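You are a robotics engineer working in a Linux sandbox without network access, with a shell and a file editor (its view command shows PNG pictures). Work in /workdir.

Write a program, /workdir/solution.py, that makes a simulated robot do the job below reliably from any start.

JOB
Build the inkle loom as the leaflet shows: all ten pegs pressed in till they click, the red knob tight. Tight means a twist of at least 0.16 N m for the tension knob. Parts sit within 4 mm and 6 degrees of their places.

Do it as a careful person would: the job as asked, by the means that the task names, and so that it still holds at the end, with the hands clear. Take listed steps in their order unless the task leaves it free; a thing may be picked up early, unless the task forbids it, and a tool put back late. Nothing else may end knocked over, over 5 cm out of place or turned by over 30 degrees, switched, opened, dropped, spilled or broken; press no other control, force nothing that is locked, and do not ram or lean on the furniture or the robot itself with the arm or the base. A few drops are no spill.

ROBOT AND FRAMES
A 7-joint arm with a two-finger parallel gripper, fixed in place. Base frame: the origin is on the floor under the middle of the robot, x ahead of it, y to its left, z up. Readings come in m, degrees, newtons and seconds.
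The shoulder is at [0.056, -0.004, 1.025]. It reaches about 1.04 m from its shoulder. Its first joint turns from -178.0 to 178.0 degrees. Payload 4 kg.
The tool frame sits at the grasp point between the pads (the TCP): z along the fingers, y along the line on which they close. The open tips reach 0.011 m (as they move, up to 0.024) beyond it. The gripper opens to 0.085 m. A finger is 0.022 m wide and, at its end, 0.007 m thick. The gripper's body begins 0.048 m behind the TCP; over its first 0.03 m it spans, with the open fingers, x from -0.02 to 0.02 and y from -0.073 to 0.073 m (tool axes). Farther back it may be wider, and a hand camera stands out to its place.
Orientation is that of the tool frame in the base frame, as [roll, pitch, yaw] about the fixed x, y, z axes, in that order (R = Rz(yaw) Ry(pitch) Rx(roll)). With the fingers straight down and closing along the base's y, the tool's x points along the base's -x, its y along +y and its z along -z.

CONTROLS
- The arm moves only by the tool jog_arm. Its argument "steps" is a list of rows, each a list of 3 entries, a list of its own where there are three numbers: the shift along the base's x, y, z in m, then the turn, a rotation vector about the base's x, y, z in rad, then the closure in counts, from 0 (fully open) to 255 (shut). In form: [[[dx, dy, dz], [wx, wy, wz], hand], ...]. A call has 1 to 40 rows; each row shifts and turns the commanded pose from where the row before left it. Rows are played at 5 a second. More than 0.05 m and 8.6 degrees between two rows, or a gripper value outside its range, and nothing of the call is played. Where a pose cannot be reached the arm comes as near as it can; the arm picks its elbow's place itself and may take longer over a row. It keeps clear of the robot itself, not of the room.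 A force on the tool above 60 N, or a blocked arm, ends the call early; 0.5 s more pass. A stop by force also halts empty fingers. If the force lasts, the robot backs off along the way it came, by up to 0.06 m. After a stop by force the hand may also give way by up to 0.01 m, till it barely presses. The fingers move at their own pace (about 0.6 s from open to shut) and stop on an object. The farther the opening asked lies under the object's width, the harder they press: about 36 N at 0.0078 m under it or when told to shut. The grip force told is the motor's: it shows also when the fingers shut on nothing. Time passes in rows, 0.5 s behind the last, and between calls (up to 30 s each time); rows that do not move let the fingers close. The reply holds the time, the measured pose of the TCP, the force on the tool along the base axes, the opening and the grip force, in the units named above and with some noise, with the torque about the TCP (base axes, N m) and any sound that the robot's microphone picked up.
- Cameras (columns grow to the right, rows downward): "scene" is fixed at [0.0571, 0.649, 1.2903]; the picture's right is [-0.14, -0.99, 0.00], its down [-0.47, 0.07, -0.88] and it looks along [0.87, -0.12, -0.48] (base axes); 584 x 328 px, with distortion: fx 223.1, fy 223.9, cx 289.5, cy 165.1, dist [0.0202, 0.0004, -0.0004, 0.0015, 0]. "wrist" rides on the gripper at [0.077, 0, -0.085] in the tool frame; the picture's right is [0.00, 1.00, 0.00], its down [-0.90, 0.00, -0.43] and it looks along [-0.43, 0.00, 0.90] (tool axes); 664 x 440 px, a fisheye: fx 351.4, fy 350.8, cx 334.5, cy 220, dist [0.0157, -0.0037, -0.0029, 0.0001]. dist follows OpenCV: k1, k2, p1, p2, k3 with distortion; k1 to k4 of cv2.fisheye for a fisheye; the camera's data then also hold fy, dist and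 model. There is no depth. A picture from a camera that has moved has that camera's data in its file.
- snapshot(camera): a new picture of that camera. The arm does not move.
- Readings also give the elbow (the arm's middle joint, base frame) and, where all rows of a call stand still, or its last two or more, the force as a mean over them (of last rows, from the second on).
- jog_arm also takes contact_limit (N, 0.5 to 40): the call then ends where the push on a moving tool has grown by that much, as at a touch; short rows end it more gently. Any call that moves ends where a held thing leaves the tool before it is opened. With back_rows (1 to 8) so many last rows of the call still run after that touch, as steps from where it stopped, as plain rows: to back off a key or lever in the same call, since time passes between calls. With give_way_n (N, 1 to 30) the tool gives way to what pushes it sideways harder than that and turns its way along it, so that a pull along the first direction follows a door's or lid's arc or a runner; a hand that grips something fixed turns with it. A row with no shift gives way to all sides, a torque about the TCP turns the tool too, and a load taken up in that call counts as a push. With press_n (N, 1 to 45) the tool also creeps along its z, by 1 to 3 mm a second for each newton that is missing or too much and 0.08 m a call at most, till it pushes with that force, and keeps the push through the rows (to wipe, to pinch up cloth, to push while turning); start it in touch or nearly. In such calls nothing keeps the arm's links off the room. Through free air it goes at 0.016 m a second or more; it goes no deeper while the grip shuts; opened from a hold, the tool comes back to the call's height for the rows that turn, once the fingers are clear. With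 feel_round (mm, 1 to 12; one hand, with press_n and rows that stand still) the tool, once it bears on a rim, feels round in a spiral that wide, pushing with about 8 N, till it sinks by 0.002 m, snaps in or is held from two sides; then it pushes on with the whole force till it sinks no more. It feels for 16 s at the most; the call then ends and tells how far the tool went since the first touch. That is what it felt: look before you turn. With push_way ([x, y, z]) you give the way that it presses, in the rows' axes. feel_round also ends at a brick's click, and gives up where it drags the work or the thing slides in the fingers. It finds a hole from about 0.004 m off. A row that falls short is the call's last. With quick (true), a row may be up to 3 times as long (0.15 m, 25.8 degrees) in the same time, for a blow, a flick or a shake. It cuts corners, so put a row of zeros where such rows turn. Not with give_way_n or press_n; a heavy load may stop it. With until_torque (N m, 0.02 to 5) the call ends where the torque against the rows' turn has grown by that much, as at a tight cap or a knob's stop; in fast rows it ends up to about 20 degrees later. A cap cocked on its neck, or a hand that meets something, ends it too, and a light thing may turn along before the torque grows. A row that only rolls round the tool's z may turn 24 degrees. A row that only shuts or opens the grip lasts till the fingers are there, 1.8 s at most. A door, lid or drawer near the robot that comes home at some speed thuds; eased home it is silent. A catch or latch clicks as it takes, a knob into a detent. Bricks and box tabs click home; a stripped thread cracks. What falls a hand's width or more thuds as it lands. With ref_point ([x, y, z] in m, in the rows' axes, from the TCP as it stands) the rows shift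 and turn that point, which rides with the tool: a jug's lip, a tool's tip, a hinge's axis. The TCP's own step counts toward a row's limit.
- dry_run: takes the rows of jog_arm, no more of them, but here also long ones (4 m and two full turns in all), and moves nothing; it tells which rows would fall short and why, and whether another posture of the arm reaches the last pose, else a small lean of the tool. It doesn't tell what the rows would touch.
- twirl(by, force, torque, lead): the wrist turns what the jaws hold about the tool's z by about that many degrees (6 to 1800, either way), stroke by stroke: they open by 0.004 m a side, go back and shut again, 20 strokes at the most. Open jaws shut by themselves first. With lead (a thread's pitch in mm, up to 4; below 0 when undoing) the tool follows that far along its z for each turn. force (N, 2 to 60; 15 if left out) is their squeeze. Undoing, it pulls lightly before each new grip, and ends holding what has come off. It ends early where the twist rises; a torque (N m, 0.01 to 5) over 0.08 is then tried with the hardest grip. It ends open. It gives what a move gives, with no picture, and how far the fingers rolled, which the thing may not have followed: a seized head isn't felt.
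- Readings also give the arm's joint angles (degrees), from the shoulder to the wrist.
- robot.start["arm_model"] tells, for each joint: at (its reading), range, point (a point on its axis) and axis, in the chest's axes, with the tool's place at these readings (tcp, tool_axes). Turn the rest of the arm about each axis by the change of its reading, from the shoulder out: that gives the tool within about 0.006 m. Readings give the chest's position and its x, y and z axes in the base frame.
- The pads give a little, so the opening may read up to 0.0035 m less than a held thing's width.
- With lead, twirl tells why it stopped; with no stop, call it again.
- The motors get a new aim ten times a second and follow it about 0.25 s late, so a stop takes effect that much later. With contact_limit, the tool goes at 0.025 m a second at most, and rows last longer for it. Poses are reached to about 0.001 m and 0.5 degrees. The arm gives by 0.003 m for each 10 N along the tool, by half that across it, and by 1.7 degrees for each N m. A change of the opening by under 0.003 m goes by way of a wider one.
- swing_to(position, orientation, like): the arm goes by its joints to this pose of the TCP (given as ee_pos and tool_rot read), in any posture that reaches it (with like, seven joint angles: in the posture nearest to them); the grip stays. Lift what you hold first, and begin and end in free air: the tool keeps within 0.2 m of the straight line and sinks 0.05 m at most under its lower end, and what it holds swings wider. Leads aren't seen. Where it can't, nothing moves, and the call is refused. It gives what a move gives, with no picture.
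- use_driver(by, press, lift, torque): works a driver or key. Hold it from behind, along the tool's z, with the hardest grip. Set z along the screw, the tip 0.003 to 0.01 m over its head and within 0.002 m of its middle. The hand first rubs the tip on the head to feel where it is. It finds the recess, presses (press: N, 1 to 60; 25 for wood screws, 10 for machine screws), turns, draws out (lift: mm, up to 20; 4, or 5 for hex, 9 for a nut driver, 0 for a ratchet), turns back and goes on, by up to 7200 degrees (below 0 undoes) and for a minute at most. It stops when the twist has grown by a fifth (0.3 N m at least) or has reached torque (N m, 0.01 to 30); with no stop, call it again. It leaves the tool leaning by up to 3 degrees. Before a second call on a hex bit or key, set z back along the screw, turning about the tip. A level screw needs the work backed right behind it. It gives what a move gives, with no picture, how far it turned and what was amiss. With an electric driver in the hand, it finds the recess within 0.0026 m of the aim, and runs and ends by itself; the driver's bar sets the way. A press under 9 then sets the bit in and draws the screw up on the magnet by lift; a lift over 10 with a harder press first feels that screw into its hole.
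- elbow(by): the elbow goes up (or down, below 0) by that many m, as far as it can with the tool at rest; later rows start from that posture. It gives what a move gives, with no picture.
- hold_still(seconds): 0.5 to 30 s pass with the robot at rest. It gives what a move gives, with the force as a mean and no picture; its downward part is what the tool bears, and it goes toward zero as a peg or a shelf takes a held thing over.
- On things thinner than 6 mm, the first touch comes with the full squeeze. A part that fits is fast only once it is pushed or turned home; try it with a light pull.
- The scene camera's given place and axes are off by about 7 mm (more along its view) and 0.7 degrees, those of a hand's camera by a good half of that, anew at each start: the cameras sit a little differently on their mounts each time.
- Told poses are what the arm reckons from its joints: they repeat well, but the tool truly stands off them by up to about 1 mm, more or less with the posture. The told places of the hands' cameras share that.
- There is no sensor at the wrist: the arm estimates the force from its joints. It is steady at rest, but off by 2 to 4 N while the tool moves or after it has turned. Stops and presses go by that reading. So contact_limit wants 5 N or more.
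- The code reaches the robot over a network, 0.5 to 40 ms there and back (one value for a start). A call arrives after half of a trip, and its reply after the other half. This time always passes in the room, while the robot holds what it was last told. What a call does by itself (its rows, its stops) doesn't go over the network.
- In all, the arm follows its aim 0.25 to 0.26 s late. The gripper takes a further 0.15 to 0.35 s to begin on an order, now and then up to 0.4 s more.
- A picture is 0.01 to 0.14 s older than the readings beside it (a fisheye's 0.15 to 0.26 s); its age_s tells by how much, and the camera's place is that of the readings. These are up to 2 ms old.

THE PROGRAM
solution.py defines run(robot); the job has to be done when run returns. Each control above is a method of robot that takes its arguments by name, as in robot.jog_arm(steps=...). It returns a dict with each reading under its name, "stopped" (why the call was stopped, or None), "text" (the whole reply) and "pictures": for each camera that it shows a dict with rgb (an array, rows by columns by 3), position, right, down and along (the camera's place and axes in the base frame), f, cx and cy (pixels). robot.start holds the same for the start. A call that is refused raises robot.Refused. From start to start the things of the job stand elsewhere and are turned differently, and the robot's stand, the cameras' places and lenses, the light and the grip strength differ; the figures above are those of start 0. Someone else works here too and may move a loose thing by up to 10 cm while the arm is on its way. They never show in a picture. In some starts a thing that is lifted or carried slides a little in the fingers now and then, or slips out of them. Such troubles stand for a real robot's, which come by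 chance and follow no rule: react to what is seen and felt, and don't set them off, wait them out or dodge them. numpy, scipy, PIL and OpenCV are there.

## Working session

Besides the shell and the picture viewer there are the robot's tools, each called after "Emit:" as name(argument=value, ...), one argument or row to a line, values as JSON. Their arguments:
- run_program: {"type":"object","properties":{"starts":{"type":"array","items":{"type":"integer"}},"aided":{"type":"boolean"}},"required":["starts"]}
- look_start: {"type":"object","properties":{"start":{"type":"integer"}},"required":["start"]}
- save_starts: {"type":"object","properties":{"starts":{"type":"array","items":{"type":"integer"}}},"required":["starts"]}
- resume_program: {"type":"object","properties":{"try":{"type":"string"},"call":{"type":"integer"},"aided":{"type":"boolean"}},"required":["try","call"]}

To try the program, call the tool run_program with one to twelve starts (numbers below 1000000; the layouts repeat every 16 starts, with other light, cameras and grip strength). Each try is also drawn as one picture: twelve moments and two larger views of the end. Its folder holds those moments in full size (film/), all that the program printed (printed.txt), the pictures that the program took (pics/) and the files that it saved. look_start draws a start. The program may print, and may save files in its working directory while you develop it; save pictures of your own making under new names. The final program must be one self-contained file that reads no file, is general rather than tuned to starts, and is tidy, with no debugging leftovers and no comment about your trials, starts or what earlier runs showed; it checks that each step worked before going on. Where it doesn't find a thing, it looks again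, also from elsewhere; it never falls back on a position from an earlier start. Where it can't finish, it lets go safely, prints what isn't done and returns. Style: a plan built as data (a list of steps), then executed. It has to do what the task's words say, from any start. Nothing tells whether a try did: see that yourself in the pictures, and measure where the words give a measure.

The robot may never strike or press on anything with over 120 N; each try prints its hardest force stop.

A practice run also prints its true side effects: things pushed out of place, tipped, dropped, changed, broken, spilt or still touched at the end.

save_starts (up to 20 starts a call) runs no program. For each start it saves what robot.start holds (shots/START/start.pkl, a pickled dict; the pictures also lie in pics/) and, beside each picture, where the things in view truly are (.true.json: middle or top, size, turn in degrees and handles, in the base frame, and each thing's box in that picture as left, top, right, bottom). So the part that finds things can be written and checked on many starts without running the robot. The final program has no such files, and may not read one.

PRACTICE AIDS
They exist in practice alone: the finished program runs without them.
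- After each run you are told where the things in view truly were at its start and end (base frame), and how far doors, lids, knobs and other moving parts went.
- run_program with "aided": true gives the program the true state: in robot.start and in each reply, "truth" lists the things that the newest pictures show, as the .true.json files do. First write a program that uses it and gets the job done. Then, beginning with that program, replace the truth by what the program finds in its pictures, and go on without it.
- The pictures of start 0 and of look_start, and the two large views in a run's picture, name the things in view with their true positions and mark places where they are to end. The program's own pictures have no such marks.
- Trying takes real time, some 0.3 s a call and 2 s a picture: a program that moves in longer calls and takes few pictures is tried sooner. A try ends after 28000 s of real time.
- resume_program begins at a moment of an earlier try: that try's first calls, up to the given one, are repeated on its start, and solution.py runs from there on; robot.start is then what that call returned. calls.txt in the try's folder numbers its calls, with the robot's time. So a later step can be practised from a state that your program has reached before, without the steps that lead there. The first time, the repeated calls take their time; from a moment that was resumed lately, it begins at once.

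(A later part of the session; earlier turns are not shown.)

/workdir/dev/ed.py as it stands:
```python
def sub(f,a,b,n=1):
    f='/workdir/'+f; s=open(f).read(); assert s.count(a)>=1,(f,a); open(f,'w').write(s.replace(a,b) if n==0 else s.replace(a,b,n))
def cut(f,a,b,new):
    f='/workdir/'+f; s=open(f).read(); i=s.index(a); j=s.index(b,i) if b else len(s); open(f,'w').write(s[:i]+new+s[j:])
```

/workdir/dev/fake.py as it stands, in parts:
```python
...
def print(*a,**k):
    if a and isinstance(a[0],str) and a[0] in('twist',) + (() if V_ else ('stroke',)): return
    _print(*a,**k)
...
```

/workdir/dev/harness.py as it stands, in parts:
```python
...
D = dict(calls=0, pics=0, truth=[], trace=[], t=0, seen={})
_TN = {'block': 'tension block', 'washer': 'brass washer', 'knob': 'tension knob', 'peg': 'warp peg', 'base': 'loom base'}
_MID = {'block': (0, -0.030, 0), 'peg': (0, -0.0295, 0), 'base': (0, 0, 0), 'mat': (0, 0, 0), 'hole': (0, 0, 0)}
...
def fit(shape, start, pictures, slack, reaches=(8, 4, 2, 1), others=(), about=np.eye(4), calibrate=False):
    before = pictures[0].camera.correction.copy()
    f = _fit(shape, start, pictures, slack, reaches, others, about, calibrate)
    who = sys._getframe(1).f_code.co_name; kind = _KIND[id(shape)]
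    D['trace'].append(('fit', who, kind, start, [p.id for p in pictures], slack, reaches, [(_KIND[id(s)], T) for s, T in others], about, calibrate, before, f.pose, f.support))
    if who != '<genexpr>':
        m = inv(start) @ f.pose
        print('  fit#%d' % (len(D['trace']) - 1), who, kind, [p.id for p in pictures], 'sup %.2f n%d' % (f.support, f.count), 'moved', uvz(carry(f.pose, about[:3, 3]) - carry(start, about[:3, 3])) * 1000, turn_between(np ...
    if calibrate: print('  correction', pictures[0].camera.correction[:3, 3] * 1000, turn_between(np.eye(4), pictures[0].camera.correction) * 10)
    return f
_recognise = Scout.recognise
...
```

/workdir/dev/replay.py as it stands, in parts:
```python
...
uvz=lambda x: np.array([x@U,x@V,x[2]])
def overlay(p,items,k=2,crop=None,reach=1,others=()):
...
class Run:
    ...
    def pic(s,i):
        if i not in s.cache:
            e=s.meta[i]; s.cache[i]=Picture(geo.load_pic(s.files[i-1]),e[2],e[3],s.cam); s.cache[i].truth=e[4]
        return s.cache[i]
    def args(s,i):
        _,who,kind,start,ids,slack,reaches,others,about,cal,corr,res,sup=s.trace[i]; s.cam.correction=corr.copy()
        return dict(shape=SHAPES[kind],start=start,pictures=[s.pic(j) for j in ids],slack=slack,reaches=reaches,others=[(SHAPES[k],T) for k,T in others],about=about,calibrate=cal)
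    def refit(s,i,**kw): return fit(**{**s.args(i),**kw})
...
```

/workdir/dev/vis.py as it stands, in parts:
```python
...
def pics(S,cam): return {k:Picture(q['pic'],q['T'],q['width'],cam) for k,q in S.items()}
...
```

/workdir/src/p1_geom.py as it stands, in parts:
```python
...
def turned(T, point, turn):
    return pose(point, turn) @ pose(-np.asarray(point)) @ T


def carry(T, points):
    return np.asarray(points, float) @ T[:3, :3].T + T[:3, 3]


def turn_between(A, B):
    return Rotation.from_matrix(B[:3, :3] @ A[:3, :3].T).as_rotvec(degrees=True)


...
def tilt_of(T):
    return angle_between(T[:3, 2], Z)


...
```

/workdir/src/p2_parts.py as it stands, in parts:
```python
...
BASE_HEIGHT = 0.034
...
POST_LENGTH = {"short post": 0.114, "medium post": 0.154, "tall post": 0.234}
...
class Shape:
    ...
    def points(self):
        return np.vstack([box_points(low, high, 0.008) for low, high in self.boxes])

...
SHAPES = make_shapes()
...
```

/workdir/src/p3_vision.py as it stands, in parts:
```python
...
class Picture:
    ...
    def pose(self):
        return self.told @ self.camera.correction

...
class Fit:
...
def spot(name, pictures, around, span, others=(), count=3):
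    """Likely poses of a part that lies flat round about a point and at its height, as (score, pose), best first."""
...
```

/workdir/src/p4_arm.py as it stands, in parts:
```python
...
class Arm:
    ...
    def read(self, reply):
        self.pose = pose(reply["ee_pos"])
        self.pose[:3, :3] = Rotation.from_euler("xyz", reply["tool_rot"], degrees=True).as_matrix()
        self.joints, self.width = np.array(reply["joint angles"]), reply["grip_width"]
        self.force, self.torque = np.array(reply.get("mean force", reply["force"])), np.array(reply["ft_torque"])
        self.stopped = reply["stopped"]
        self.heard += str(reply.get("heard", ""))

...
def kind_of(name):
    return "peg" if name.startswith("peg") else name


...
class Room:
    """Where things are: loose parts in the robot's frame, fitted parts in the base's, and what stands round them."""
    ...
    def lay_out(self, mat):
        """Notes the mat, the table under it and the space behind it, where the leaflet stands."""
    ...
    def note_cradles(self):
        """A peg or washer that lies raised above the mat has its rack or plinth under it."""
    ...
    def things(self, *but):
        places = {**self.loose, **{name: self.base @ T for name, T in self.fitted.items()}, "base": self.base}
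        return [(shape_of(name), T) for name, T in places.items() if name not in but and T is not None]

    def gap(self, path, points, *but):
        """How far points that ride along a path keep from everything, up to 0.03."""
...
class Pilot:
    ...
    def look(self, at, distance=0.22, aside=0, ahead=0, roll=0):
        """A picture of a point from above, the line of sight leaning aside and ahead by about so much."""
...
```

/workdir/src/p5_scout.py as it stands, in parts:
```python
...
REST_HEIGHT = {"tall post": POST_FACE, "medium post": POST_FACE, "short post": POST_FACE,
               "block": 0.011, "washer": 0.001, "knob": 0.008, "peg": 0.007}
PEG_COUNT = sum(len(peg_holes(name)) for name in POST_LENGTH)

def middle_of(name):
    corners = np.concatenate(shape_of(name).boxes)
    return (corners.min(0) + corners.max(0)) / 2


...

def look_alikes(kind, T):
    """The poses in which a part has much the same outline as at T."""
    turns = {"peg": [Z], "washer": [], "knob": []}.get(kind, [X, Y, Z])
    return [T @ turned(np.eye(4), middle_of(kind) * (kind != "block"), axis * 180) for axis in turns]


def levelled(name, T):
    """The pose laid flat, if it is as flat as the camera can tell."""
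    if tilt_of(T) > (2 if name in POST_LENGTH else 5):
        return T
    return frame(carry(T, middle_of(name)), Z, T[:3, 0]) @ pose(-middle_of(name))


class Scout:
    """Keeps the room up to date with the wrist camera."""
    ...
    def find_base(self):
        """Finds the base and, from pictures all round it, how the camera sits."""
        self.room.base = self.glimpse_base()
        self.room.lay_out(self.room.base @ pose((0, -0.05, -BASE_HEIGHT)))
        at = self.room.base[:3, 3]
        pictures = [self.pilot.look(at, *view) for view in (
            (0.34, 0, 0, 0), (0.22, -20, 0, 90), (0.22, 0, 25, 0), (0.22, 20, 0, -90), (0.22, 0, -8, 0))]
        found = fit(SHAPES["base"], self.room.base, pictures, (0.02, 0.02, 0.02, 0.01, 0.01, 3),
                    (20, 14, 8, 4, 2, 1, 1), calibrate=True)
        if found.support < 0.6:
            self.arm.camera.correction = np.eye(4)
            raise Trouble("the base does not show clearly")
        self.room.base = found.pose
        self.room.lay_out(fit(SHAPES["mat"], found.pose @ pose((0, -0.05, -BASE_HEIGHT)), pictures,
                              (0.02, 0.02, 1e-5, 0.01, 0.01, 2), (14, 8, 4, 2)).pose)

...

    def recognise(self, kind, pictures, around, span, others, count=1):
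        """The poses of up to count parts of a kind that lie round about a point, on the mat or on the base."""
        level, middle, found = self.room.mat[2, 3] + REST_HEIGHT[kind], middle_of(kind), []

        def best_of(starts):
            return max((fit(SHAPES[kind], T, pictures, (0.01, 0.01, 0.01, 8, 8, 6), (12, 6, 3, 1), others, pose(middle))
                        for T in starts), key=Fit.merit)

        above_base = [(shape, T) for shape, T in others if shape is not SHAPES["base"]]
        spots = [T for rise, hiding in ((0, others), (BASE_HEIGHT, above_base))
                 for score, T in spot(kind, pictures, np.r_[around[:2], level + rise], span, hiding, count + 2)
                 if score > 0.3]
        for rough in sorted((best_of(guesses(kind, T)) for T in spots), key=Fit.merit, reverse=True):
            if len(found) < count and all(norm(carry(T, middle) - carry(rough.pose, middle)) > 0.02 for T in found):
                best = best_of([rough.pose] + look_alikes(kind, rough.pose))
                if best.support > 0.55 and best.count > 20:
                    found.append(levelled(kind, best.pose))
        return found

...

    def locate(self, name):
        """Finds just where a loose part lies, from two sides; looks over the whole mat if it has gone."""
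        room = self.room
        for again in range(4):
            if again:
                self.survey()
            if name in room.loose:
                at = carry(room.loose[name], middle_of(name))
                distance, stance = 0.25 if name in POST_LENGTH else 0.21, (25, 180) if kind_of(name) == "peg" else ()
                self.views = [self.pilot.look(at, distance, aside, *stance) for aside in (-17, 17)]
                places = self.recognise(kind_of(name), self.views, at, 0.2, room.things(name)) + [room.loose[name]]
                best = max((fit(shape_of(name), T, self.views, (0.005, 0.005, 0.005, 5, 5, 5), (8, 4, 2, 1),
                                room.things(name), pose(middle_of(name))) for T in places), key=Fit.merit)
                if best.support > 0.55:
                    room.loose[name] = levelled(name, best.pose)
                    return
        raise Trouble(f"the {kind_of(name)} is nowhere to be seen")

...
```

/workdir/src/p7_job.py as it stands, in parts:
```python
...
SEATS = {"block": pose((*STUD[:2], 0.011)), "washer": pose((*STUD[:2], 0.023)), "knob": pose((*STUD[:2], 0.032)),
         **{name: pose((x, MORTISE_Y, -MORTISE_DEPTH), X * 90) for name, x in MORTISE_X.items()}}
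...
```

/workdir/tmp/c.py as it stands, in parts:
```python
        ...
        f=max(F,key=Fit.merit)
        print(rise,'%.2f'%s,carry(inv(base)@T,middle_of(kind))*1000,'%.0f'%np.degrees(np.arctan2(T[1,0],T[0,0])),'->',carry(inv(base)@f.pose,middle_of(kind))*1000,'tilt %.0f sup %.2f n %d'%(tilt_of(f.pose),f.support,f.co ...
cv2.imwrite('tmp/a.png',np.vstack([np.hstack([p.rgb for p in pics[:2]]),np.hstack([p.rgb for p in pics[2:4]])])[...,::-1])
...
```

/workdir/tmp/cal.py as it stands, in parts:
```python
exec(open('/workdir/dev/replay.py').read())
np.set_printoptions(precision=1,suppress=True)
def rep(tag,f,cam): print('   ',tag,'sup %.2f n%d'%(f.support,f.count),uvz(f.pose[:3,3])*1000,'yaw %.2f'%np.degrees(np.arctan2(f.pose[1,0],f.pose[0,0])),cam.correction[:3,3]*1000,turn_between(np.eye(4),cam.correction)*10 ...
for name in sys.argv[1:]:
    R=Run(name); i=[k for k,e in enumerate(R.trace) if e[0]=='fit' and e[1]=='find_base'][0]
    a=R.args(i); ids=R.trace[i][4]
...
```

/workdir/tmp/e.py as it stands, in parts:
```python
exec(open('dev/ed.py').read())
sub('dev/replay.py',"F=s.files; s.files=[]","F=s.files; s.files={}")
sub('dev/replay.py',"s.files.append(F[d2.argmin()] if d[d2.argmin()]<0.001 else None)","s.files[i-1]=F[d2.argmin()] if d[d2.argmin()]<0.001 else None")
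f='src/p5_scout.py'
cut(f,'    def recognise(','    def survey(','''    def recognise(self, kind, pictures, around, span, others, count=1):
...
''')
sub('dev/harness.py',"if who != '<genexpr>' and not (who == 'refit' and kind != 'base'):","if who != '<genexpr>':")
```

```bash
cd /workdir; cat > tmp/cal2.py <<'E'
exec(open('/workdir/dev/replay.py').read())
np.set_printoptions(precision=1,suppress=True)
def rep(tag,f,cam): print('   ',tag,'sup %.2f n%d'%(f.support,f.count),uvz(f.pose[:3,3])*1000,'yaw %.2f'%np.degrees(np.arctan2(f.pose[1,0],f.pose[0,0])),cam.correction[:3,3]*1000,turn_between(np.eye(4),cam.correction)*10)
for name in sys.argv[1:]:
    R=Run(name); i=[k for k,e in enumerate(R.trace) if e[0]=='fit' and e[1]=='find_base'][0]
    a=R.args(i); ids=R.trace[i][4]; print(name); s=ids[-1]
    for tag,use in (('ends',ids[1:]+[s+2,s+4]),('all',ids+list(range(s+1,s+6))),('far',ids[1:]+list(range(s+1,s+6)))):
        R.cam.correction=np.eye(4); a['pictures']=[R.pic(j) for j in use]; f=fit(**a); rep(tag,f,R.cam)
        m=fit(SHAPES["mat"], f.pose @ pose((0, -0.05, -BASE_HEIGHT)), a['pictures'],(0.02, 0.02, 1e-5, 0.01, 0.01, 2), (14, 8, 4, 2)); print('           mat %.2f'%m.support,carry(inv(f.pose),m.pose[:3,3])*1000)
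E
python3 tmp/cal2.py 034_start66 034_start69 034_start61 031_start48 027_start42 031_start51 031_start56 2>&1 | sed 's/  */ /g'
```

```text
034_start66
 ends sup 0.94 n3163 [350.3 595.9 786.3] yaw -45.06 [-2.8 -0.4 -5.5] [-0.7 0.5 4.3]
 mat 0.78 [ 1.3 -50.7 -34. ]
 all sup 0.95 n4915 [350.2 595.9 786.3] yaw -45.02 [-2.6 -0.5 -5.3] [-1. -0. 4.]
 mat 0.82 [ 0.3 -50.6 -34. ]
 far sup 0.94 n4402 [350.2 595.9 786.3] yaw -45.02 [-2.6 -0.5 -5.4] [-1. 0.1 4.1]
 mat 0.81 [ 0.2 -50.7 -34. ]
034_start69
 ends sup 1.00 n3406 [250.6 645. 784.7] yaw -44.97 [ 1.4 0.2 -10.1] [-2.2 -0.7 -0.8]
 mat 0.88 [ 0.6 -50.8 -34. ]
 all sup 0.99 n5340 [250.6 645. 784.7] yaw -45.01 [ 1.3 0.3 -10.1] [-2.1 -0.5 -0.4]
 mat 0.89 [ 0.1 -50.7 -34. ]
 far sup 0.99 n4791 [250.6 645. 784.7] yaw -45.01 [ 1.4 0.3 -10.1] [-2. -0.5 -0.4]
 mat 0.88 [ 0.1 -50.8 -34. ]
034_start61
 ends sup 0.96 n3378 [300. 646.1 785.1] yaw -45.02 [-0.1 -3. -5.2] [ 2.3 1.1 -1.2]
 mat 0.88 [ -0.1 -50.8 -34. ]
 all sup 0.97 n5275 [300.1 646.1 785.1] yaw -45.02 [-0.1 -2.9 -5.1] [ 2.6 1.2 -1.1]
 mat 0.92 [ -0.2 -50.8 -34. ]
 far sup 0.96 n4727 [300.1 646.1 785.1] yaw -45.02 [-0.1 -2.9 -5.1] [ 2.6 1.2 -1.2]
 mat 0.90 [ -0.1 -50.9 -34. ]
031_start48
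 ends sup 0.98 n3270 [349.5 645.1 784.9] yaw -44.95 [1.2 0.8 2.4] [-3.3 4.3 0.7]
 mat 0.82 [ 1.2 -50.7 -34. ]
 all sup 0.99 n5134 [349.4 645.1 784.9] yaw -44.92 [1.3 0.7 2.4] [-3.6 4.3 0.5]
 mat 0.87 [ 0.4 -50.7 -34. ]
 far sup 0.99 n4614 [349.4 645.1 784.8] yaw -44.93 [1.3 0.6 2.4] [-3.8 4.3 0.5]
 mat 0.85 [ 0.4 -50.9 -34. ]
027_start42
 ends sup 0.98 n3157 [249.8 745.2 784.9] yaw -44.96 [-1.8 -1.5 4.7] [-0.7 -3. -2.7]
 mat 0.88 [ 0.4 -50.6 -34. ]
 all sup 0.95 n5087 [249.7 745.2 785. ] yaw -44.95 [-1.7 -1.2 4.8] [ 0.1 -3.3 -2.7]
 mat 0.88 [ 0.3 -50.6 -34. ]
 far sup 0.95 n4536 [249.7 745.2 785. ] yaw -44.95 [-1.7 -1.3 4.8] [-0.2 -3.3 -2.8]
 mat 0.87 [ 0.4 -50.7 -34. ]
031_start51
 ends sup 0.99 n3163 [349.4 545.9 784. ] yaw -45.00 [ 2.7 2.2 -2.7] [-3.2 -0.9 -4.9]
 mat 0.87 [ 0.2 -50.5 -34. ]
 all sup 0.99 n4926 [349.5 545.9 784. ] yaw -44.99 [ 2.6 2.3 -2.7] [-3. -0.8 -4.9]
 mat 0.85 [ -0.2 -50.6 -34. ]
 far sup 0.99 n4417 [349.5 545.9 784. ] yaw -44.99 [ 2.6 2.2 -2.7] [-3.4 -0.7 -5. ]
 mat 0.83 [ -0.2 -50.6 -34. ]
031_start56
 ends sup 1.00 n3121 [299.6 544.9 784.6] yaw -44.96 [-1.4 1.4 -2.1] [ 0.3 3.4 -0.2]
 mat 0.81 [ 0.8 -50.7 -34. ]
 all sup 0.99 n4914 [299.6 544.9 784.6] yaw -44.99 [-1.4 1.5 -2.1] [0.7 3.6 0.2]
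 mat 0.79 [ 0.5 -50.7 -34. ]
 far sup 0.99 n4391 [299.6 544.9 784.6] yaw -44.98 [-1.4 1.4 -2.1] [0.5 3.6 0.2]
 mat 0.76 [ 0.5 -50.7 -34. ]
```

```bash
cd /workdir; python3 - <<'E'
exec(open('dev/ed.py').read())
f='src/p5_scout.py'
cut(f,'        at = self.room.base[:3, 3]\n        pictures = [self.pilot.look(at, *view)','        found = fit(SHAPES["base"], self.room.base, pictures','''        pictures = [self.pilot.look(carry(self.room.base, (x, 0, 0)), *view) for x, *view in CALIBRATION_VIEWS]
''')
sub(f,'PEG_COUNT = ','''# Where along the base the camera looks, from how far, leaning aside and ahead by how much, and how it is rolled.
CALIBRATION_VIEWS = [(0.2, 0.34, 0, 0, 0), (0, 0.22, -20, 0, 90), (0, 0.22, 0, 25, 0),
                     (0, 0.22, 20, 0, -90), (0, 0.22, 0, -8, 0), (-0.2, 0.34, 0, 0, 0)]
PEG_COUNT = ''')
cut(f,'    def recognise(self','    def locate(self','''    def recognise(self, name, pictures, around, span, count=1, needed=0.55):
        """The poses of up to count parts like the named one that lie round about a point, on the mat or the base."""
        room, kind, middle, found = self.room, kind_of(name), middle_of(name), []
        level, others = room.mat[2, 3] + REST_HEIGHT[kind], room.things(name)

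        def best_of(starts):
            fits = [fit(SHAPES[kind], T, pictures, (0.01, 0.01, 0.01, 8, 8, 6), (12, 6, 3, 1), others, pose(middle))
                    for T in starts]
            possible = (f for f in fits if f.count > 20 and room.gap([f.pose], SHAPES[kind].points(), name) > -0.006)
            return max(possible, key=Fit.merit, default=Fit(starts[0], 0, 1000))

        spots = [T for rise, hiding in ((0, others), (BASE_HEIGHT, room.things(name, "base")))
                 for score, T in spot(kind, pictures, np.r_[around[:2], level + rise], span, hiding, count + 4)
                 if score > 0.3]
        for rough in sorted((best_of(guesses(kind, T)) for T in spots), key=Fit.merit, reverse=True)[:count + 2]:
            if len(found) < count and all(norm(carry(T, middle) - carry(rough.pose, middle)) > 0.012 for T in found):
                best = best_of([rough.pose] + look_alikes(kind, rough.pose))
                if best.support > needed:
                    found.append(levelled(kind, best.pose))
        return found

    def survey(self):
        """Looks over the whole mat, each time from somewhere else, and notes the loose parts, the plainest first."""
        room, sway = self.room, (0, 1, -1, 2, -2)[self.surveys % 5]
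        pictures = [self.pilot.look(carry(room.mat, (x + 0.03 * sway, -0.05, 0)), 0.34, 8 * sway)
                    for x in (-0.36, -0.18, 0, 0.17, 0.34)]
        self.take_stock(pictures)
        if not self.surveys:
            room.note_cradles()
        self.surveys += 1

    def take_stock(self, pictures):
        room = self.room
        room.loose, self.views = {}, []
        for needed, kind in itertools.product((0.75, 0.55), REST_HEIGHT):
            names = [f"peg {i}" for i in range(PEG_COUNT)] if kind == "peg" else [kind]
            missing = [name for name in names if name not in room.loose]
            count = len(missing) - sum(kind_of(name) == kind for name in room.fitted)
            if count > 0:
                room.loose.update(zip(missing, self.recognise(kind, pictures, room.mat[:3, 3], 0.58, count, needed)))

''')
sub(f,'self.recognise(kind_of(name), self.views, at, 0.2, room.things(name))','self.recognise(name, self.views, at, 0.2)')
sub('dev/harness.py','def recognise(self, kind, pictures, around, span, others, count=1):\n    t0 = time.process_time(); found = _recognise(self, kind, pictures, around, span, others, count)','def recognise(self, name, pictures, around, span, count=1, needed=0.55):\n    t0 = time.process_time(); found = _recognise(self, name, pictures, around, span, count, needed); kind = kind_of(name); others = self.room.things(name)')
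sub('dev/harness.py',"if who != '<genexpr>':","if who not in ('<genexpr>', '<listcomp>', 'best_of'):")
E
cat > tmp/b.py <<'E'
exec(open('/workdir/dev/replay.py').read())
import types,time
np.set_printoptions(precision=0,suppress=True)
TN={'block':'tension block','washer':'brass washer','knob':'tension knob','peg':'warp peg'}; MID={'block':(0,-0.030,0),'peg':(0,-0.0295,0)}
ALL=sys.argv[1]=='-a'
for name in sys.argv[1+ALL:]:
    R=Run(name); last=None; done=set()
    for e in R.trace:
        if e[0]=='recognise' and e[1]=='knob' and len(e[2])==5 or e[0]=='recognise' and e[1]=='peg' and len(e[2])==5:
            _,kind,ids,around,span,others,count,mat,corr,found=e
            if ids[0] in done: continue
            done.add(ids[0]); R.cam.correction=corr.copy(); pics=[R.pic(i) for i in ids if R.files[i-1]]; print('missing',ids) if len(pics)<5 else 0
            base=[T for k,T in others if k=='base'][0]; T=[]
            for p in pics:
                for t in p.truth:
                    if not any(u['name']==t['name'] and norm(np.subtract(u['centre'],t['centre']))<0.004 for u in T): T.append(t)
            key=str(sorted(str(np.round(t['centre'],2)) for t in T))
            if key==last: continue
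            first=last is None; last=key
            if first and not ALL: continue
            sc=Scout.__new__(Scout); sc.room=Room(base=base); sc.room.lay_out(mat); L=[]
            for t in T:
                k={v:k for k,v in TN.items()}.get(t['name'],t['name']); c=carry(inv(base),t['centre'])
                if k in SEATS and norm(c-carry(SEATS[k],MID.get(k,middle_of(k))))<0.006: sc.room.fitted[k]=SEATS[k]
                elif k=='peg' and c[2]>0.02 and abs(c[1]+0.017)<0.006: sc.room.fitted['peg f%d'%len(sc.room.fitted)]=pose(c-(0,-0.0295,0))
                elif k in REST_HEIGHT: L.append((k,t))
            t0=time.time(); sc.take_stock(pics); print(name,ids[0],'%.0fs'%(time.time()-t0),len(L),len(sc.room.loose)); used=set()
            for k,t in L:
                F=[(norm(carry(P,MID.get(k,middle_of(k)))-t['centre'])*1000,n,P) for n,P in sc.room.loose.items() if kind_of(n)==k]; err,n,P=min(F,key=lambda f:f[0]) if F else (999,'',np.eye(4))
                tilt=tilt_of(P) if k!='peg' else t['tilt']
                if err<8: used.add(n)
                if err>5 or abs(tilt-t['tilt'])>6: print('    ',k,'true',carry(inv(base),t['centre'])*1000,t['yaw'],t['tilt'],'| err %.0f'%err,'tilt %.0f'%tilt)
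            print('     false',[(n,carry(inv(base)@P,middle_of(n))*1000) for n,P in sc.room.loose.items() if n not in used]) if len(used)<len(sc.room.loose) else 0
E
(python3 tmp/b.py 033_start61 033_start69 033_start71 034_start61 > tmp/o1.txt 2>&1 &  python3 tmp/b.py 034_start69 034_start71 034_start66 > tmp/o2.txt 2>&1; wait); cat tmp/o1.txt tmp/o2.txt | sed 's/  */ /g'
```

```text
033_start61 22 30s 16 16
 peg true [-389. -10. -22.] -45.0 90 | err 7 tilt 90
 peg true [-347. -11. -22.] -45.0 90 | err 16 tilt 90
 peg true [-221. -11. -22.] -45.0 90 | err 42 tilt 90
 knob true [ 167. -103. -26.] 28.0 0 | err 2 tilt 7
 false [('peg 0', array([-305., -8., -21.])), ('peg 8', array([-344., -7., -7.]))]
033_start69 22 48s 16 16
 peg true [-391. -143. -21.] -45.0 90 | err 17 tilt 90
 peg true [-391. -13. -21.] -45.0 90 | err 7 tilt 90
 peg true [-265. -12. -21.] -45.0 90 | err 12 tilt 90
 peg true [-223. -11. -21.] -45.0 90 | err 42 tilt 90
 knob true [ 98. -235. -36.] -8.0 0 | err 3 tilt 10
 false [('peg 7', array([-305., -24., -15.])), ('peg 8', array([-385., -138., -6.])), ('peg 9', array([-264., -8., -33.]))]
033_start71 36 28s 15 15
 washer true [ 33. -69. -32.] 1.0 180 | err 1 tilt 0
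 peg true [-389. -12. -21.] -45.0 90 | err 7 tilt 90
 peg true [-222. -10. -21.] -45.0 90 | err 42 tilt 90
 knob true [ 55. -222. -30.] 110.0 51 | err 38 tilt 77
 false [('knob', array([ 59., -211., 6.])), ('peg 9', array([-380., -132., 5.]))]
034_start61 22 41s 16 15
 peg true [-307. -139. -22.] -45.0 90 | err 42 tilt 90
 peg true [-389. -8. -23.] -45.0 90 | err 9 tilt 90
 peg true [-348. -9. -22.] -45.0 90 | err 14 tilt 90
 peg true [-306. -9. -22.] -45.0 90 | err 10 tilt 90
 peg true [-222. -10. -22.] -45.0 90 | err 43 tilt 90
 false [('peg 5', array([-306., -12., -13.])), ('peg 6', array([-388., -10., -14.])), ('peg 7', array([-346., -8., -8.])), ('peg 8', array([-352., -18., -40.]))]
034_start61 37 43s 16 16
 medium post true [ 106. -143. -27.] 38.0 0 | err 2 tilt 9
 knob true [ 166. -103. -26.] 28.0 0 | err 2 tilt 7
034_start61 52 52s 16 16
 short post true [-31. -27. 7.] -30.0 0 | err 102 tilt 16
 tall post true [-116. 106. -5.] -16.0 16 | err 217 tilt 180
 peg true [-390. -138. -22.] -45.0 90 | err 42 tilt 90
 peg true [-390. -8. -22.] -45.0 90 | err 10 tilt 90
 false [('short post', array([-89., 56., 12.])), ('peg 7', array([-386., -8., -13.])), ('tall post', array([-15., -85., 9.])), ('peg 9', array([-332., -29., 16.]))]
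034_start69 20 33s 16 16
 peg true [-265. -10. -22.] -45.0 90 | err 10 tilt 90
 peg true [-223. -9. -22.] -45.0 90 | err 42 tilt 90
 peg true [-391. -140. -22.] -45.0 90 | err 13 tilt 90
 false [('peg 7', array([-345., -15., -8.])), ('peg 8', array([-386., -137., -10.])), ('peg 9', array([-264., -8., -32.]))]
034_start69 40 36s 15 14
 medium post true [188. 117. -14.] -68.0 18 | err 999 tilt 0
 peg true [-222. -140. -22.] -45.0 90 | err 19 tilt 90
 peg true [-390. -11. -22.] -45.0 90 | err 10 tilt 90
 false [('peg 2', array([-389., -9., -31.])), ('peg 6', array([-224., -136., -4.]))]
034_start69 53 39s 15 14
 tall post true [10. 61. 6.] -36.0 22 | err 999 tilt 0
 medium post true [188. 117. -13.] -68.0 18 | err 197 tilt 22
 peg true [-391. -138. -22.] -45.0 90 | err 11 tilt 90
 peg true [-349. -138. -22.] -45.0 90 | err 12 tilt 90
 peg true [-391. -9. -22.] -45.0 90 | err 9 tilt 90
 peg true [-349. -8. -22.] -45.0 90 | err 18 tilt 90
 peg true [-306. -8. -22.] -45.0 90 | err 18 tilt 90
 peg true [-265. -9. -22.] -45.0 90 | err 21 tilt 90
 peg true [-223. -8. -22.] -45.0 90 | err 17 tilt 90
 knob true [ 97. -234. -36.] -8.0 0 | err 40 tilt 101
 false [('medium post', array([18., 23., 19.])), ('peg 0', array([-223., -17., -37.])), ('peg 1', array([-311., -4., -39.])), ('peg 3', array([-385., -135., -13.])), ('peg 4', array([-343., -137., -11.])), ('knob', array([ 105., -216., -2.])), ('peg 5', array([-355., -4., -38.])), ('peg 6', array([-261., -17., -3.])), ('peg 7', array([-386., -9., -15.]))]
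034_start71 36 55s 16 16
 peg true [-221. -141. -22.] -45.0 90 | err 15 tilt 90
 knob true [ 54. -225. -31.] 110.0 51 | err 2 tilt 64
 false [('peg 9', array([-223., -137., -7.]))]
034_start66 23 78s 16 13
 short post true [-133. -5. 55.] -62.0 90 | err 999 tilt 0
 medium post true [ 245. -143. -29.] -139.0 0 | err 999 tilt 0
 washer true [ 5. -151. -27.] -45.0 0 | err 549 tilt 0
 peg true [-394. -134. -24.] -45.0 90 | err 21 tilt 90
 peg true [-353. -134. -24.] -45.0 90 | err 8 tilt 90
 peg true [-311. -136. -24.] -45.0 90 | err 17 tilt 90
 peg true [-269. -136. -24.] -45.0 90 | err 43 tilt 90
 peg true [-392. -4. -24.] -45.0 90 | err 32 tilt 90
 peg true [-351. -5. -24.] -45.0 90 | err 14 tilt 90
 peg true [-309. -5. -24.] -45.0 90 | err 11 tilt 90
 peg true [-266. -6. -24.] -45.0 90 | err 15 tilt 90
 knob true [ 2. -212. -28.] -154.0 0 | err 999 tilt 0
 false [('peg 0', array([-309., -10., -14.])), ('peg 1', array([-349., -9., -10.])), ('peg 4', array([-384., -127., 3.])), ('peg 5', array([-350., -136., -16.])), ('peg 6', array([-387., -134., -4.])), ('washer', array([522., 32., -35.])), ('peg 7', array([-268., -13., -10.])), ('peg 8', array([-385., -20., 2.])), ('peg 9', array([-308., -131., -7.]))]
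034_start66 43 50s 16 16
 short post true [-132. -4. 55.] -62.0 90 | err 256 tilt 177
 peg true [-394. -133. -24.] -45.0 90 | err 83 tilt 90
 peg true [-352. -133. -24.] -45.0 90 | err 42 tilt 90
 peg true [-311. -135. -24.] -45.0 90 | err 8 tilt 90
 peg true [-392. -3. -23.] -45.0 90 | err 19 tilt 90
 peg true [-351. -4. -24.] -45.0 90 | err 13 tilt 90
 peg true [-308. -4. -24.] -45.0 90 | err 13 tilt 90
 peg true [-266. -5. -24.] -45.0 90 | err 13 tilt 90
 knob true [ 3. -212. -28.] -154.0 0 | err 651 tilt 72
 false [('knob', array([533., 165., -23.])), ('peg 2', array([-383., -8., -7.])), ('peg 4', array([-304., -8., -11.])), ('peg 5', array([-346., -12., -15.])), ('short post', array([-347., -132., 0.])), ('peg 7', array([-269., 2., -39.])), ('peg 8', array([-270., -13., -40.])), ('peg 9', array([-265., -15., -15.]))]
```

```bash
cd /workdir; sed -n '/^def guesses/,/^def levelled/p;/    def recognise/,/    def confirm/p' tmp/src_bak_031/p5_scout.py
```

```text
def guesses(kind, T):
    """The poses that a part may have when it looks like T from above."""
    turns = [0 * Z]
    if kind == "knob":
        turns += [np.array([cos(way), sin(way), 0]) * tilt for way in range(0, 360, 45) for tilt in (45, 90)]
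    if kind == "peg":
        turns += [Z * 180]
    if kind in POST_LENGTH:
        turns += [Y * 20, Y * -20, Z * 180]
    return [T @ turned(np.eye(4), middle_of(kind), turn) for turn in turns]


def levelled(name, T):
    def recognise(self, kind, pictures, around, span, others, count=1):
        """The poses of up to count parts of a kind that lie round about a point, on the mat or near its level."""
        level, found = self.room.mat[2, 3] + REST_HEIGHT[kind], []
        spots = [s for rise in (0, BASE_HEIGHT)
                 for s in spot(kind, pictures, np.r_[around[:2], level + rise], span, others, count + 1)]
        for score, T in sorted(spots, key=lambda s: -s[0]):
            centre = carry(T, middle_of(kind))
            if score < 0.35 or len(found) == count:
                break
            if all(norm((carry(F, middle_of(kind)) - centre)[:2]) > 0.014 for F in found):
                best = max((fit(SHAPES[kind], guess, pictures, (0.01, 0.01, 0.01, 8, 8, 6), (12, 6, 3, 1), others,
                                pose(middle_of(kind))) for guess in guesses(kind, T)), key=lambda f: f.support)
                if best.support > 0.55:
                    found.append(levelled(kind, best.pose))
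        return found

    def survey(self):
        """Looks over the whole mat, each time from somewhere else, and notes the loose parts."""
        room, sway = self.room, (0, 1, -1, 2, -2)[self.surveys % 5]
        pictures = [self.pilot.look(carry(room.mat, (x + 0.03 * sway, -0.05, 0)), 0.34, 8 * sway)
                    for x in (0.34, 0.17, 0, -0.18, -0.36)]
        room.loose, self.views = {}, []
        for kind in REST_HEIGHT:
            count = (PEG_COUNT if kind == "peg" else 1) - sum(kind_of(name) == kind for name in room.fitted)
            found = self.recognise(kind, pictures, room.mat[:3, 3], 0.58, room.things(), count) if count else []
            room.loose.update({f"peg {i}" if kind == "peg" else kind: T for i, T in enumerate(found)})
        if not self.surveys:
            room.note_cradles()
        self.surveys += 1

    def locate(self, name):
        """Finds just where a loose part lies, from two sides; looks over the whole mat if it has gone."""
        room = self.room
        for again in range(4):
            if again:
                self.survey()
            if name in room.loose:
                at = carry(room.loose[name], middle_of(name))
                distance, stance = 0.25 if name in POST_LENGTH else 0.21, (25, 180) if kind_of(name) == "peg" else ()
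                self.views = [self.pilot.look(at, distance, aside, *stance) for aside in (-17, 17)]
                found = self.recognise(kind_of(name), self.views, at, 0.2, room.things(name))
                unmoved = fit(shape_of(name), room.loose[name], self.views, (0.005, 0.005, 0.005, 5, 5, 5),
                              (8, 4, 2, 1), room.things(name), pose(middle_of(name)))
                if found or unmoved.support > 0.7:
                    room.loose[name] = found[0] if found else unmoved.pose
                    return
        raise Trouble(f"the {kind_of(name)} is nowhere to be seen")

    def confirm(self, name):
```

```bash
cd /workdir; python3 - <<'E'
exec(open('dev/ed.py').read())
f='src/p5_scout.py'
cut(f,'    def recognise(self','    def survey(self','''    def recognise(self, name, pictures, around, span, count=1, anyhow=False):
        """The poses of up to count parts like the named one round about a point: flat on the mat, or lying anyhow."""
        room, kind, middle, found = self.room, kind_of(name), middle_of(name), []
        level, others = room.mat[2, 3] + REST_HEIGHT[kind], room.things(name)

        def best_of(starts):
            fits = [fit(SHAPES[kind], T, pictures, (0.01, 0.01, 0.01, 8, 8, 6), (12, 6, 3, 1), others, pose(middle))
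                    for T in starts]
            possible = (f for f in fits if f.count > 20 and room.gap([f.pose], SHAPES[kind].points(), name) > -0.006)
            return max(possible, key=Fit.merit, default=Fit(starts[0], 0, 1000))

        levels = [(level, others)] + anyhow * [(level + BASE_HEIGHT, room.things(name, "base"))]
        spots = [T for z, hiding in levels
                 for score, T in spot(kind, pictures, np.r_[around[:2], z], span, hiding, count + 2 + 2 * anyhow)
                 if score > 0.3]
        roughs = [best_of(guesses(kind, T) if anyhow else [T]) for T in spots]
        for rough in sorted(roughs, key=Fit.merit, reverse=True)[:count + 2]:
            if len(found) < count and all(norm(carry(T, middle) - carry(rough.pose, middle)) > 0.014 for T in found):
                best = best_of([rough.pose] + look_alikes(kind, rough.pose))
                if best.support > (0.55 if anyhow else 0.7):
                    found.append(levelled(kind, best.pose))
        return found

''')
sub(f,'for needed, kind in itertools.product((0.75, 0.55), REST_HEIGHT)','for anyhow, kind in itertools.product((False, True), REST_HEIGHT)')
sub(f,'0.58, count, needed)','0.58, count, anyhow)')
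sub(f,'places = self.recognise(name, self.views, at, 0.2) + [room.loose[name]]','''places = [room.loose[name], *(self.recognise(name, self.views, at, 0.2)
                                              or self.recognise(name, self.views, at, 0.2, anyhow=True))]''')
cut(f,'def look_alikes','def levelled','''def look_alikes(kind, T):
    """The poses in which a part shows much the same edges as at T."""
    turns = {"peg": [Z], "washer": [], "knob": []}.get(kind, [X, Y, Z])
    slides = (-0.08, -0.04, 0.04, 0.08) if kind in POST_LENGTH and 5 < tilt_of(T) < 175 else ()
    return ([T @ turned(np.eye(4), middle_of(kind) * (kind != "block"), axis * 180) for axis in turns]
            + [T @ pose(Y * slide) for slide in slides])


''')
sub('dev/harness.py','count=1, needed=0.55)','count=1, anyhow=False)')
sub('dev/harness.py','span, count, needed)','span, count, anyhow)')
# offline test: recalibrate as the new program would
sub('tmp/b.py',"    R=Run(name); last=None; done=set()\n","""    R=Run(name); last=None; done=set()
    i=[k for k,e in enumerate(R.trace) if e[0]=='fit' and e[1]=='find_base'][0]; a=R.args(i); ids=R.trace[i][4]
    if len(ids)==5: a['pictures']=[R.pic(j) for j in ids[1:]+[ids[-1]+2,ids[-1]+4]]
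    B0=fit(**a).pose; CORR=R.cam.correction.copy(); MAT=fit(SHAPES["mat"], B0 @ pose((0, -0.05, -BASE_HEIGHT)), a['pictures'],(0.02, 0.02, 1e-5, 0.01, 0.01, 2), (14, 8, 4, 2)).pose
""")
sub('tmp/b.py',"R.cam.correction=corr.copy()","R.cam.correction=CORR.copy(); mat=MAT")
sub('tmp/b.py',"; T=[]\n","; T=[]; base=fit(SHAPES['base'],base,pics,(0.004,0.004,0.001,0.15,0.15,2)).pose\n")
E
(python3 tmp/b.py -a 033_start61 033_start69 033_start71 034_start61 031_start48 031_start51 > tmp/o1.txt 2>&1 &  python3 tmp/b.py -a 034_start69 034_start71 034_start66 031_start56 027_start42 > tmp/o2.txt 2>&1; wait); cat tmp/o1.txt tmp/o2.txt | sed 's/  */ /g'
```

```text
033_start61 7 13s 16 16
 peg true [-390. -10. -22.] -45.0 90 | err 6 tilt 90
033_start61 22 23s 16 16
 peg true [-390. -10. -22.] -45.0 90 | err 7 tilt 90
 peg true [-348. -11. -22.] -45.0 90 | err 18 tilt 90
 peg true [-222. -11. -22.] -45.0 90 | err 14 tilt 90
 false [('peg 8', array([-345., -15., -5.])), ('peg 9', array([-220., -21., -33.]))]
033_start69 7 16s 16 16
 peg true [-391. -10. -21.] -45.0 90 | err 12 tilt 90
 peg true [-349. -9. -21.] -45.0 90 | err 13 tilt 90
 false [('peg 8', array([-391., -22., -23.])), ('peg 9', array([-348., -22., -24.]))]
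033_start69 22 24s 16 16
 peg true [-223. -9. -21.] -45.0 90 | err 42 tilt 90
 false [('peg 8', array([-263., -20., -35.]))]
033_start71 7 19s 16 16
 peg true [-389. -10. -21.] -45.0 90 | err 7 tilt 90
 knob true [ 52. -225. -31.] 110.0 51 | err 39 tilt 80
 false [('knob', array([ 66., -211., 3.]))]
033_start71 36 12s 15 15
 washer true [ 32. -70. -33.] 1.0 180 | err 1 tilt 0
 peg true [-390. -11. -22.] -45.0 90 | err 5 tilt 90
 peg true [-222. -10. -22.] -45.0 90 | err 43 tilt 90
 knob true [ 53. -223. -31.] 110.0 51 | err 35 tilt 76
 false [('knob', array([ 57., -212., 2.])), ('peg 9', array([ 395., -441., -22.]))]
034_start61 7 10s 16 16
034_start61 22 18s 16 16
 peg true [-389. -11. -22.] -45.0 90 | err 8 tilt 90
 peg true [-348. -11. -22.] -45.0 90 | err 17 tilt 90
 peg true [-222. -11. -22.] -45.0 90 | err 43 tilt 90
 false [('peg 2', array([-352., -5., -38.])), ('peg 5', array([-388., -11., -14.])), ('peg 9', array([-381., -140., 5.]))]
034_start61 37 16s 16 16
034_start61 52 27s 16 15
 short post true [-31. -28. 7.] -30.0 0 | err 101 tilt 16
 tall post true [-117. 105. -5.] -16.0 16 | err 999 tilt 0
 peg true [-390. -141. -22.] -45.0 90 | err 18 tilt 90
 peg true [-390. -11. -22.] -45.0 90 | err 10 tilt 90
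 false [('peg 6', array([-385., -9., -13.])), ('peg 8', array([-382., -139., -6.])), ('short post', array([-89., 55., 12.]))]
031_start48 7 14s 16 16
 peg true [-390. -9. -22.] -45.0 90 | err 42 tilt 90
 knob true [ 158. -225. -32.] -57.0 46 | err 43 tilt 107
 false [('knob', array([ 161., -209., 9.])), ('peg 9', array([ 247., -393., 11.]))]
031_start51 7 10s 16 16
034_start69 7 17s 16 16
 peg true [-349. -9. -21.] -45.0 90 | err 12 tilt 90
 peg true [-306. -9. -21.] -45.0 90 | err 11 tilt 90
 peg true [-265. -10. -21.] -45.0 90 | err 9 tilt 90
 false [('peg 1', array([-262., -8., -30.])), ('peg 8', array([-305., -8., -32.])), ('peg 9', array([-348., -8., -33.]))]
034_start69 20 17s 16 16
 peg true [-265. -10. -21.] -45.0 90 | err 14 tilt 90
 peg true [-223. -9. -21.] -45.0 90 | err 43 tilt 90
 peg true [-390. -10. -21.] -45.0 90 | err 5 tilt 90
 peg true [-391. -139. -21.] -45.0 90 | err 13 tilt 90
 false [('peg 6', array([-307., -8., -33.])), ('peg 8', array([-263., -6., -35.])), ('peg 9', array([-386., -136., -9.]))]
034_start69 40 18s 15 14
 medium post true [188. 116. -13.] -68.0 18 | err 999 tilt 0
 peg true [-390. -10. -21.] -45.0 90 | err 9 tilt 90
 false [('peg 3', array([-389., -8., -30.]))]
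034_start69 53 30s 15 14
 tall post true [10. 59. 7.] -36.0 22 | err 62 tilt 158
 medium post true [188. 116. -13.] -68.0 18 | err 999 tilt 0
 peg true [-391. -139. -22.] -45.0 90 | err 18 tilt 90
 peg true [-349. -139. -21.] -45.0 90 | err 12 tilt 90
 peg true [-390. -9. -21.] -45.0 90 | err 8 tilt 90
 peg true [-349. -9. -21.] -45.0 90 | err 18 tilt 90
 peg true [-306. -9. -21.] -45.0 90 | err 18 tilt 90
 peg true [-264. -9. -21.] -45.0 90 | err 15 tilt 90
 peg true [-223. -9. -21.] -45.0 90 | err 15 tilt 90
 knob true [ 96. -236. -36.] -8.0 0 | err 1 tilt 7
 false [('peg 0', array([-311., -5., -38.])), ('peg 2', array([-355., -4., -38.])), ('peg 3', array([-223., -5., -36.])), ('peg 4', array([-266., -6., -36.])), ('peg 6', array([-343., -138., -11.])), ('peg 8', array([-382., -138., -7.])), ('tall post', array([21., 2., 28.]))]
034_start71 7 15s 16 16
 peg true [-222. -140. -21.] -45.0 90 | err 42 tilt 90
 knob true [ 52. -225. -31.] 110.0 51 | err 39 tilt 78
 false [('peg 6', array([-348., -22., -22.])), ('knob', array([ 66., -211., 3.]))]
034_start71 36 20s 16 15
 knob true [ 52. -225. -31.] 110.0 51 | err 999 tilt 0
034_start66 8 12s 16 16
 peg true [-390. -10. -24.] -45.0 90 | err 6 tilt 90
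034_start66 23 19s 16 15
 short post true [-131. -7. 56.] -62.0 90 | err 999 tilt 0
 peg true [-391. -140. -23.] -45.0 90 | err 23 tilt 90
 peg true [-222. -10. -23.] -45.0 90 | err 20 tilt 90
 false [('peg 5', array([-383., -139., -1.])), ('peg 9', array([-218., -3., -41.]))]
034_start66 43 17s 16 16
 short post true [-131. -7. 56.] -62.0 90 | err 183 tilt 161
 peg true [-391. -10. -23.] -45.0 90 | err 21 tilt 90
 false [('peg 6', array([-380., -14., -5.])), ('short post', array([ 45., -33., 11.]))]
031_start56 7 10s 16 16
```

```bash
cd /workdir; cat > tmp/d.py <<'E'
exec(open('/workdir/dev/replay.py').read())
np.set_printoptions(precision=0,suppress=True)
R=Run(sys.argv[1]); first=int(sys.argv[2]); kind=sys.argv[3]; anyhow=int(sys.argv[4])
i=[k for k,e in enumerate(R.trace) if e[0]=='fit' and e[1]=='find_base'][0]; a=R.args(i); ids=R.trace[i][4]
if len(ids)==5: a['pictures']=[R.pic(j) for j in ids[1:]+[ids[-1]+2,ids[-1]+4]]
base=fit(**a).pose; mat=base@pose((0,-0.05,-BASE_HEIGHT)); pics=[R.pic(j) for j in range(first,first+5)]
oth=[(SHAPES['base'],base)]; B=lambda T: carry(inv(base)@T,middle_of(kind))*1000; P=[]
for rise,h in ((0,oth),(BASE_HEIGHT,[]))[:1+anyhow]:
    for s,T in spot(kind,pics,np.r_[mat[:2,3],mat[2,3]+REST_HEIGHT[kind]+rise],0.58,h,12 if kind=='peg' else 3):
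        F=[fit(SHAPES[kind],G,pics,(0.01,0.01,0.01,8,8,6),(12,6,3,1),oth,pose(middle_of(kind))) for G in (guesses(kind,T) if anyhow else [T]+look_alikes(kind,T))]
        F.sort(key=Fit.merit,reverse=True); P.append(F[0].pose)
        print(rise,'%.2f'%s,B(T),'->',*['%s t%.0f s%.2f n%d'%(B(f.pose),tilt_of(f.pose),f.support,f.count) for f in F[:3]])
use=pics[3:] if kind=='peg' else pics[:3]
cv2.imwrite('tmp/a.png',np.hstack([overlay(p,[(SHAPES[kind],T) for T in P],1 if kind=='peg' else 3,None if kind=='peg' else (400,400),1,oth) for p in use])[...,::-1])
E
python3 tmp/d.py 031_start48 7 knob 1 | sed 's/  */ /g'; python3 tmp/d.py 034_start69 7 peg 0| sed 's/  */ /g'
```

```text
0 0.78 [ 157. -222. -26.] -> [ 159. -227. -29.] t50 s0.60 n355 [ 158. -222. -30.] t78 s0.69 n155 [ 158. -227. -28.] t51 s0.59 n302
0 0.11 [-127. 254. -26.] -> [-124. 257. -24.] t53 s0.59 n123 [-127. 256. -24.] t45 s0.70 n46 [-128. 255. -25.] t2 s0.57 n114
0 0.10 [-63. 229. -26.] -> [-67. 230. -16.] t91 s0.63 n217 [-66. 238. -25.] t46 s0.63 n219 [-67. 230. -16.] t89 s0.62 n218
0.034 0.50 [ 159. -206. 8.] -> [ 161. -209. 9.] t106 s0.65 n347 [ 161. -209. 9.] t74 s0.64 n347 [ 161. -219. 13.] t41 s0.51 n348
0.034 0.13 [-51. 210. 8.] -> [-64. 211. 19.] t90 s0.78 n103 [-64. 211. 19.] t90 s0.78 n98 [-51. 196. 25.] t96 s0.66 n161
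0.034 0.10 [ 134. -213. 8.] -> [ 140. -210. 6.] t77 s0.60 n261 [ 140. -210. 6.] t102 s0.58 n220 [ 140. -223. -7.] t38 s0.54 n352
0 0.94 [-223. -142. -27.] -> [-222. -140. -22.] t0 s0.89 n180 [-223. -140. -26.] t2 s0.76 n186
0 0.92 [-348. -140. -27.] -> [-348. -140. -22.] t1 s0.94 n231 [-348. -140. -22.] t2 s0.78 n234
0 0.92 [-391. -10. -27.] -> [-390. -10. -18.] t6 s0.70 n428 [-390. -10. -15.] t2 s0.62 n427
0 0.91 [-348. -10. -27.] -> [-348. -7. -34.] t5 s0.70 n470 [-347. -7. -34.] t4 s0.61 n475
0 0.91 [-265. -8. -27.] -> [-264. -9. -22.] t0 s0.89 n468 [-262. -8. -31.] t1 s0.71 n469
0 0.91 [-391. -140. -27.] -> [-390. -140. -22.] t0 s0.95 n280 [-390. -140. -22.] t0 s0.76 n275
0 0.91 [-223. -8. -27.] -> [-222. -10. -22.] t0 s0.89 n465 [-222. -10. -22.] t2 s0.77 n467
0 0.90 [-308. -8. -27.] -> [-306. -9. -22.] t1 s0.87 n471 [-305. -8. -32.] t2 s0.64 n472
0 0.90 [-263. -141. -27.] -> [-264. -140. -22.] t0 s0.95 n305 [-264. -140. -22.] t2 s0.76 n304
0 0.85 [-306. -141. -27.] -> [-306. -140. -23.] t2 s0.89 n240 [-306. -140. -22.] t1 s0.74 n231
0 0.70 [ -62. -144. -27.] -> [ -54. -143. -10.] t4 s0.51 n308 [ -54. -144. -10.] t6 s0.50 n317
0 0.57 [-225. -116. -27.] -> [-223. -131. -28.] t0 s0.60 n202 [-223. -103. -27.] t1 s0.42 n271
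```

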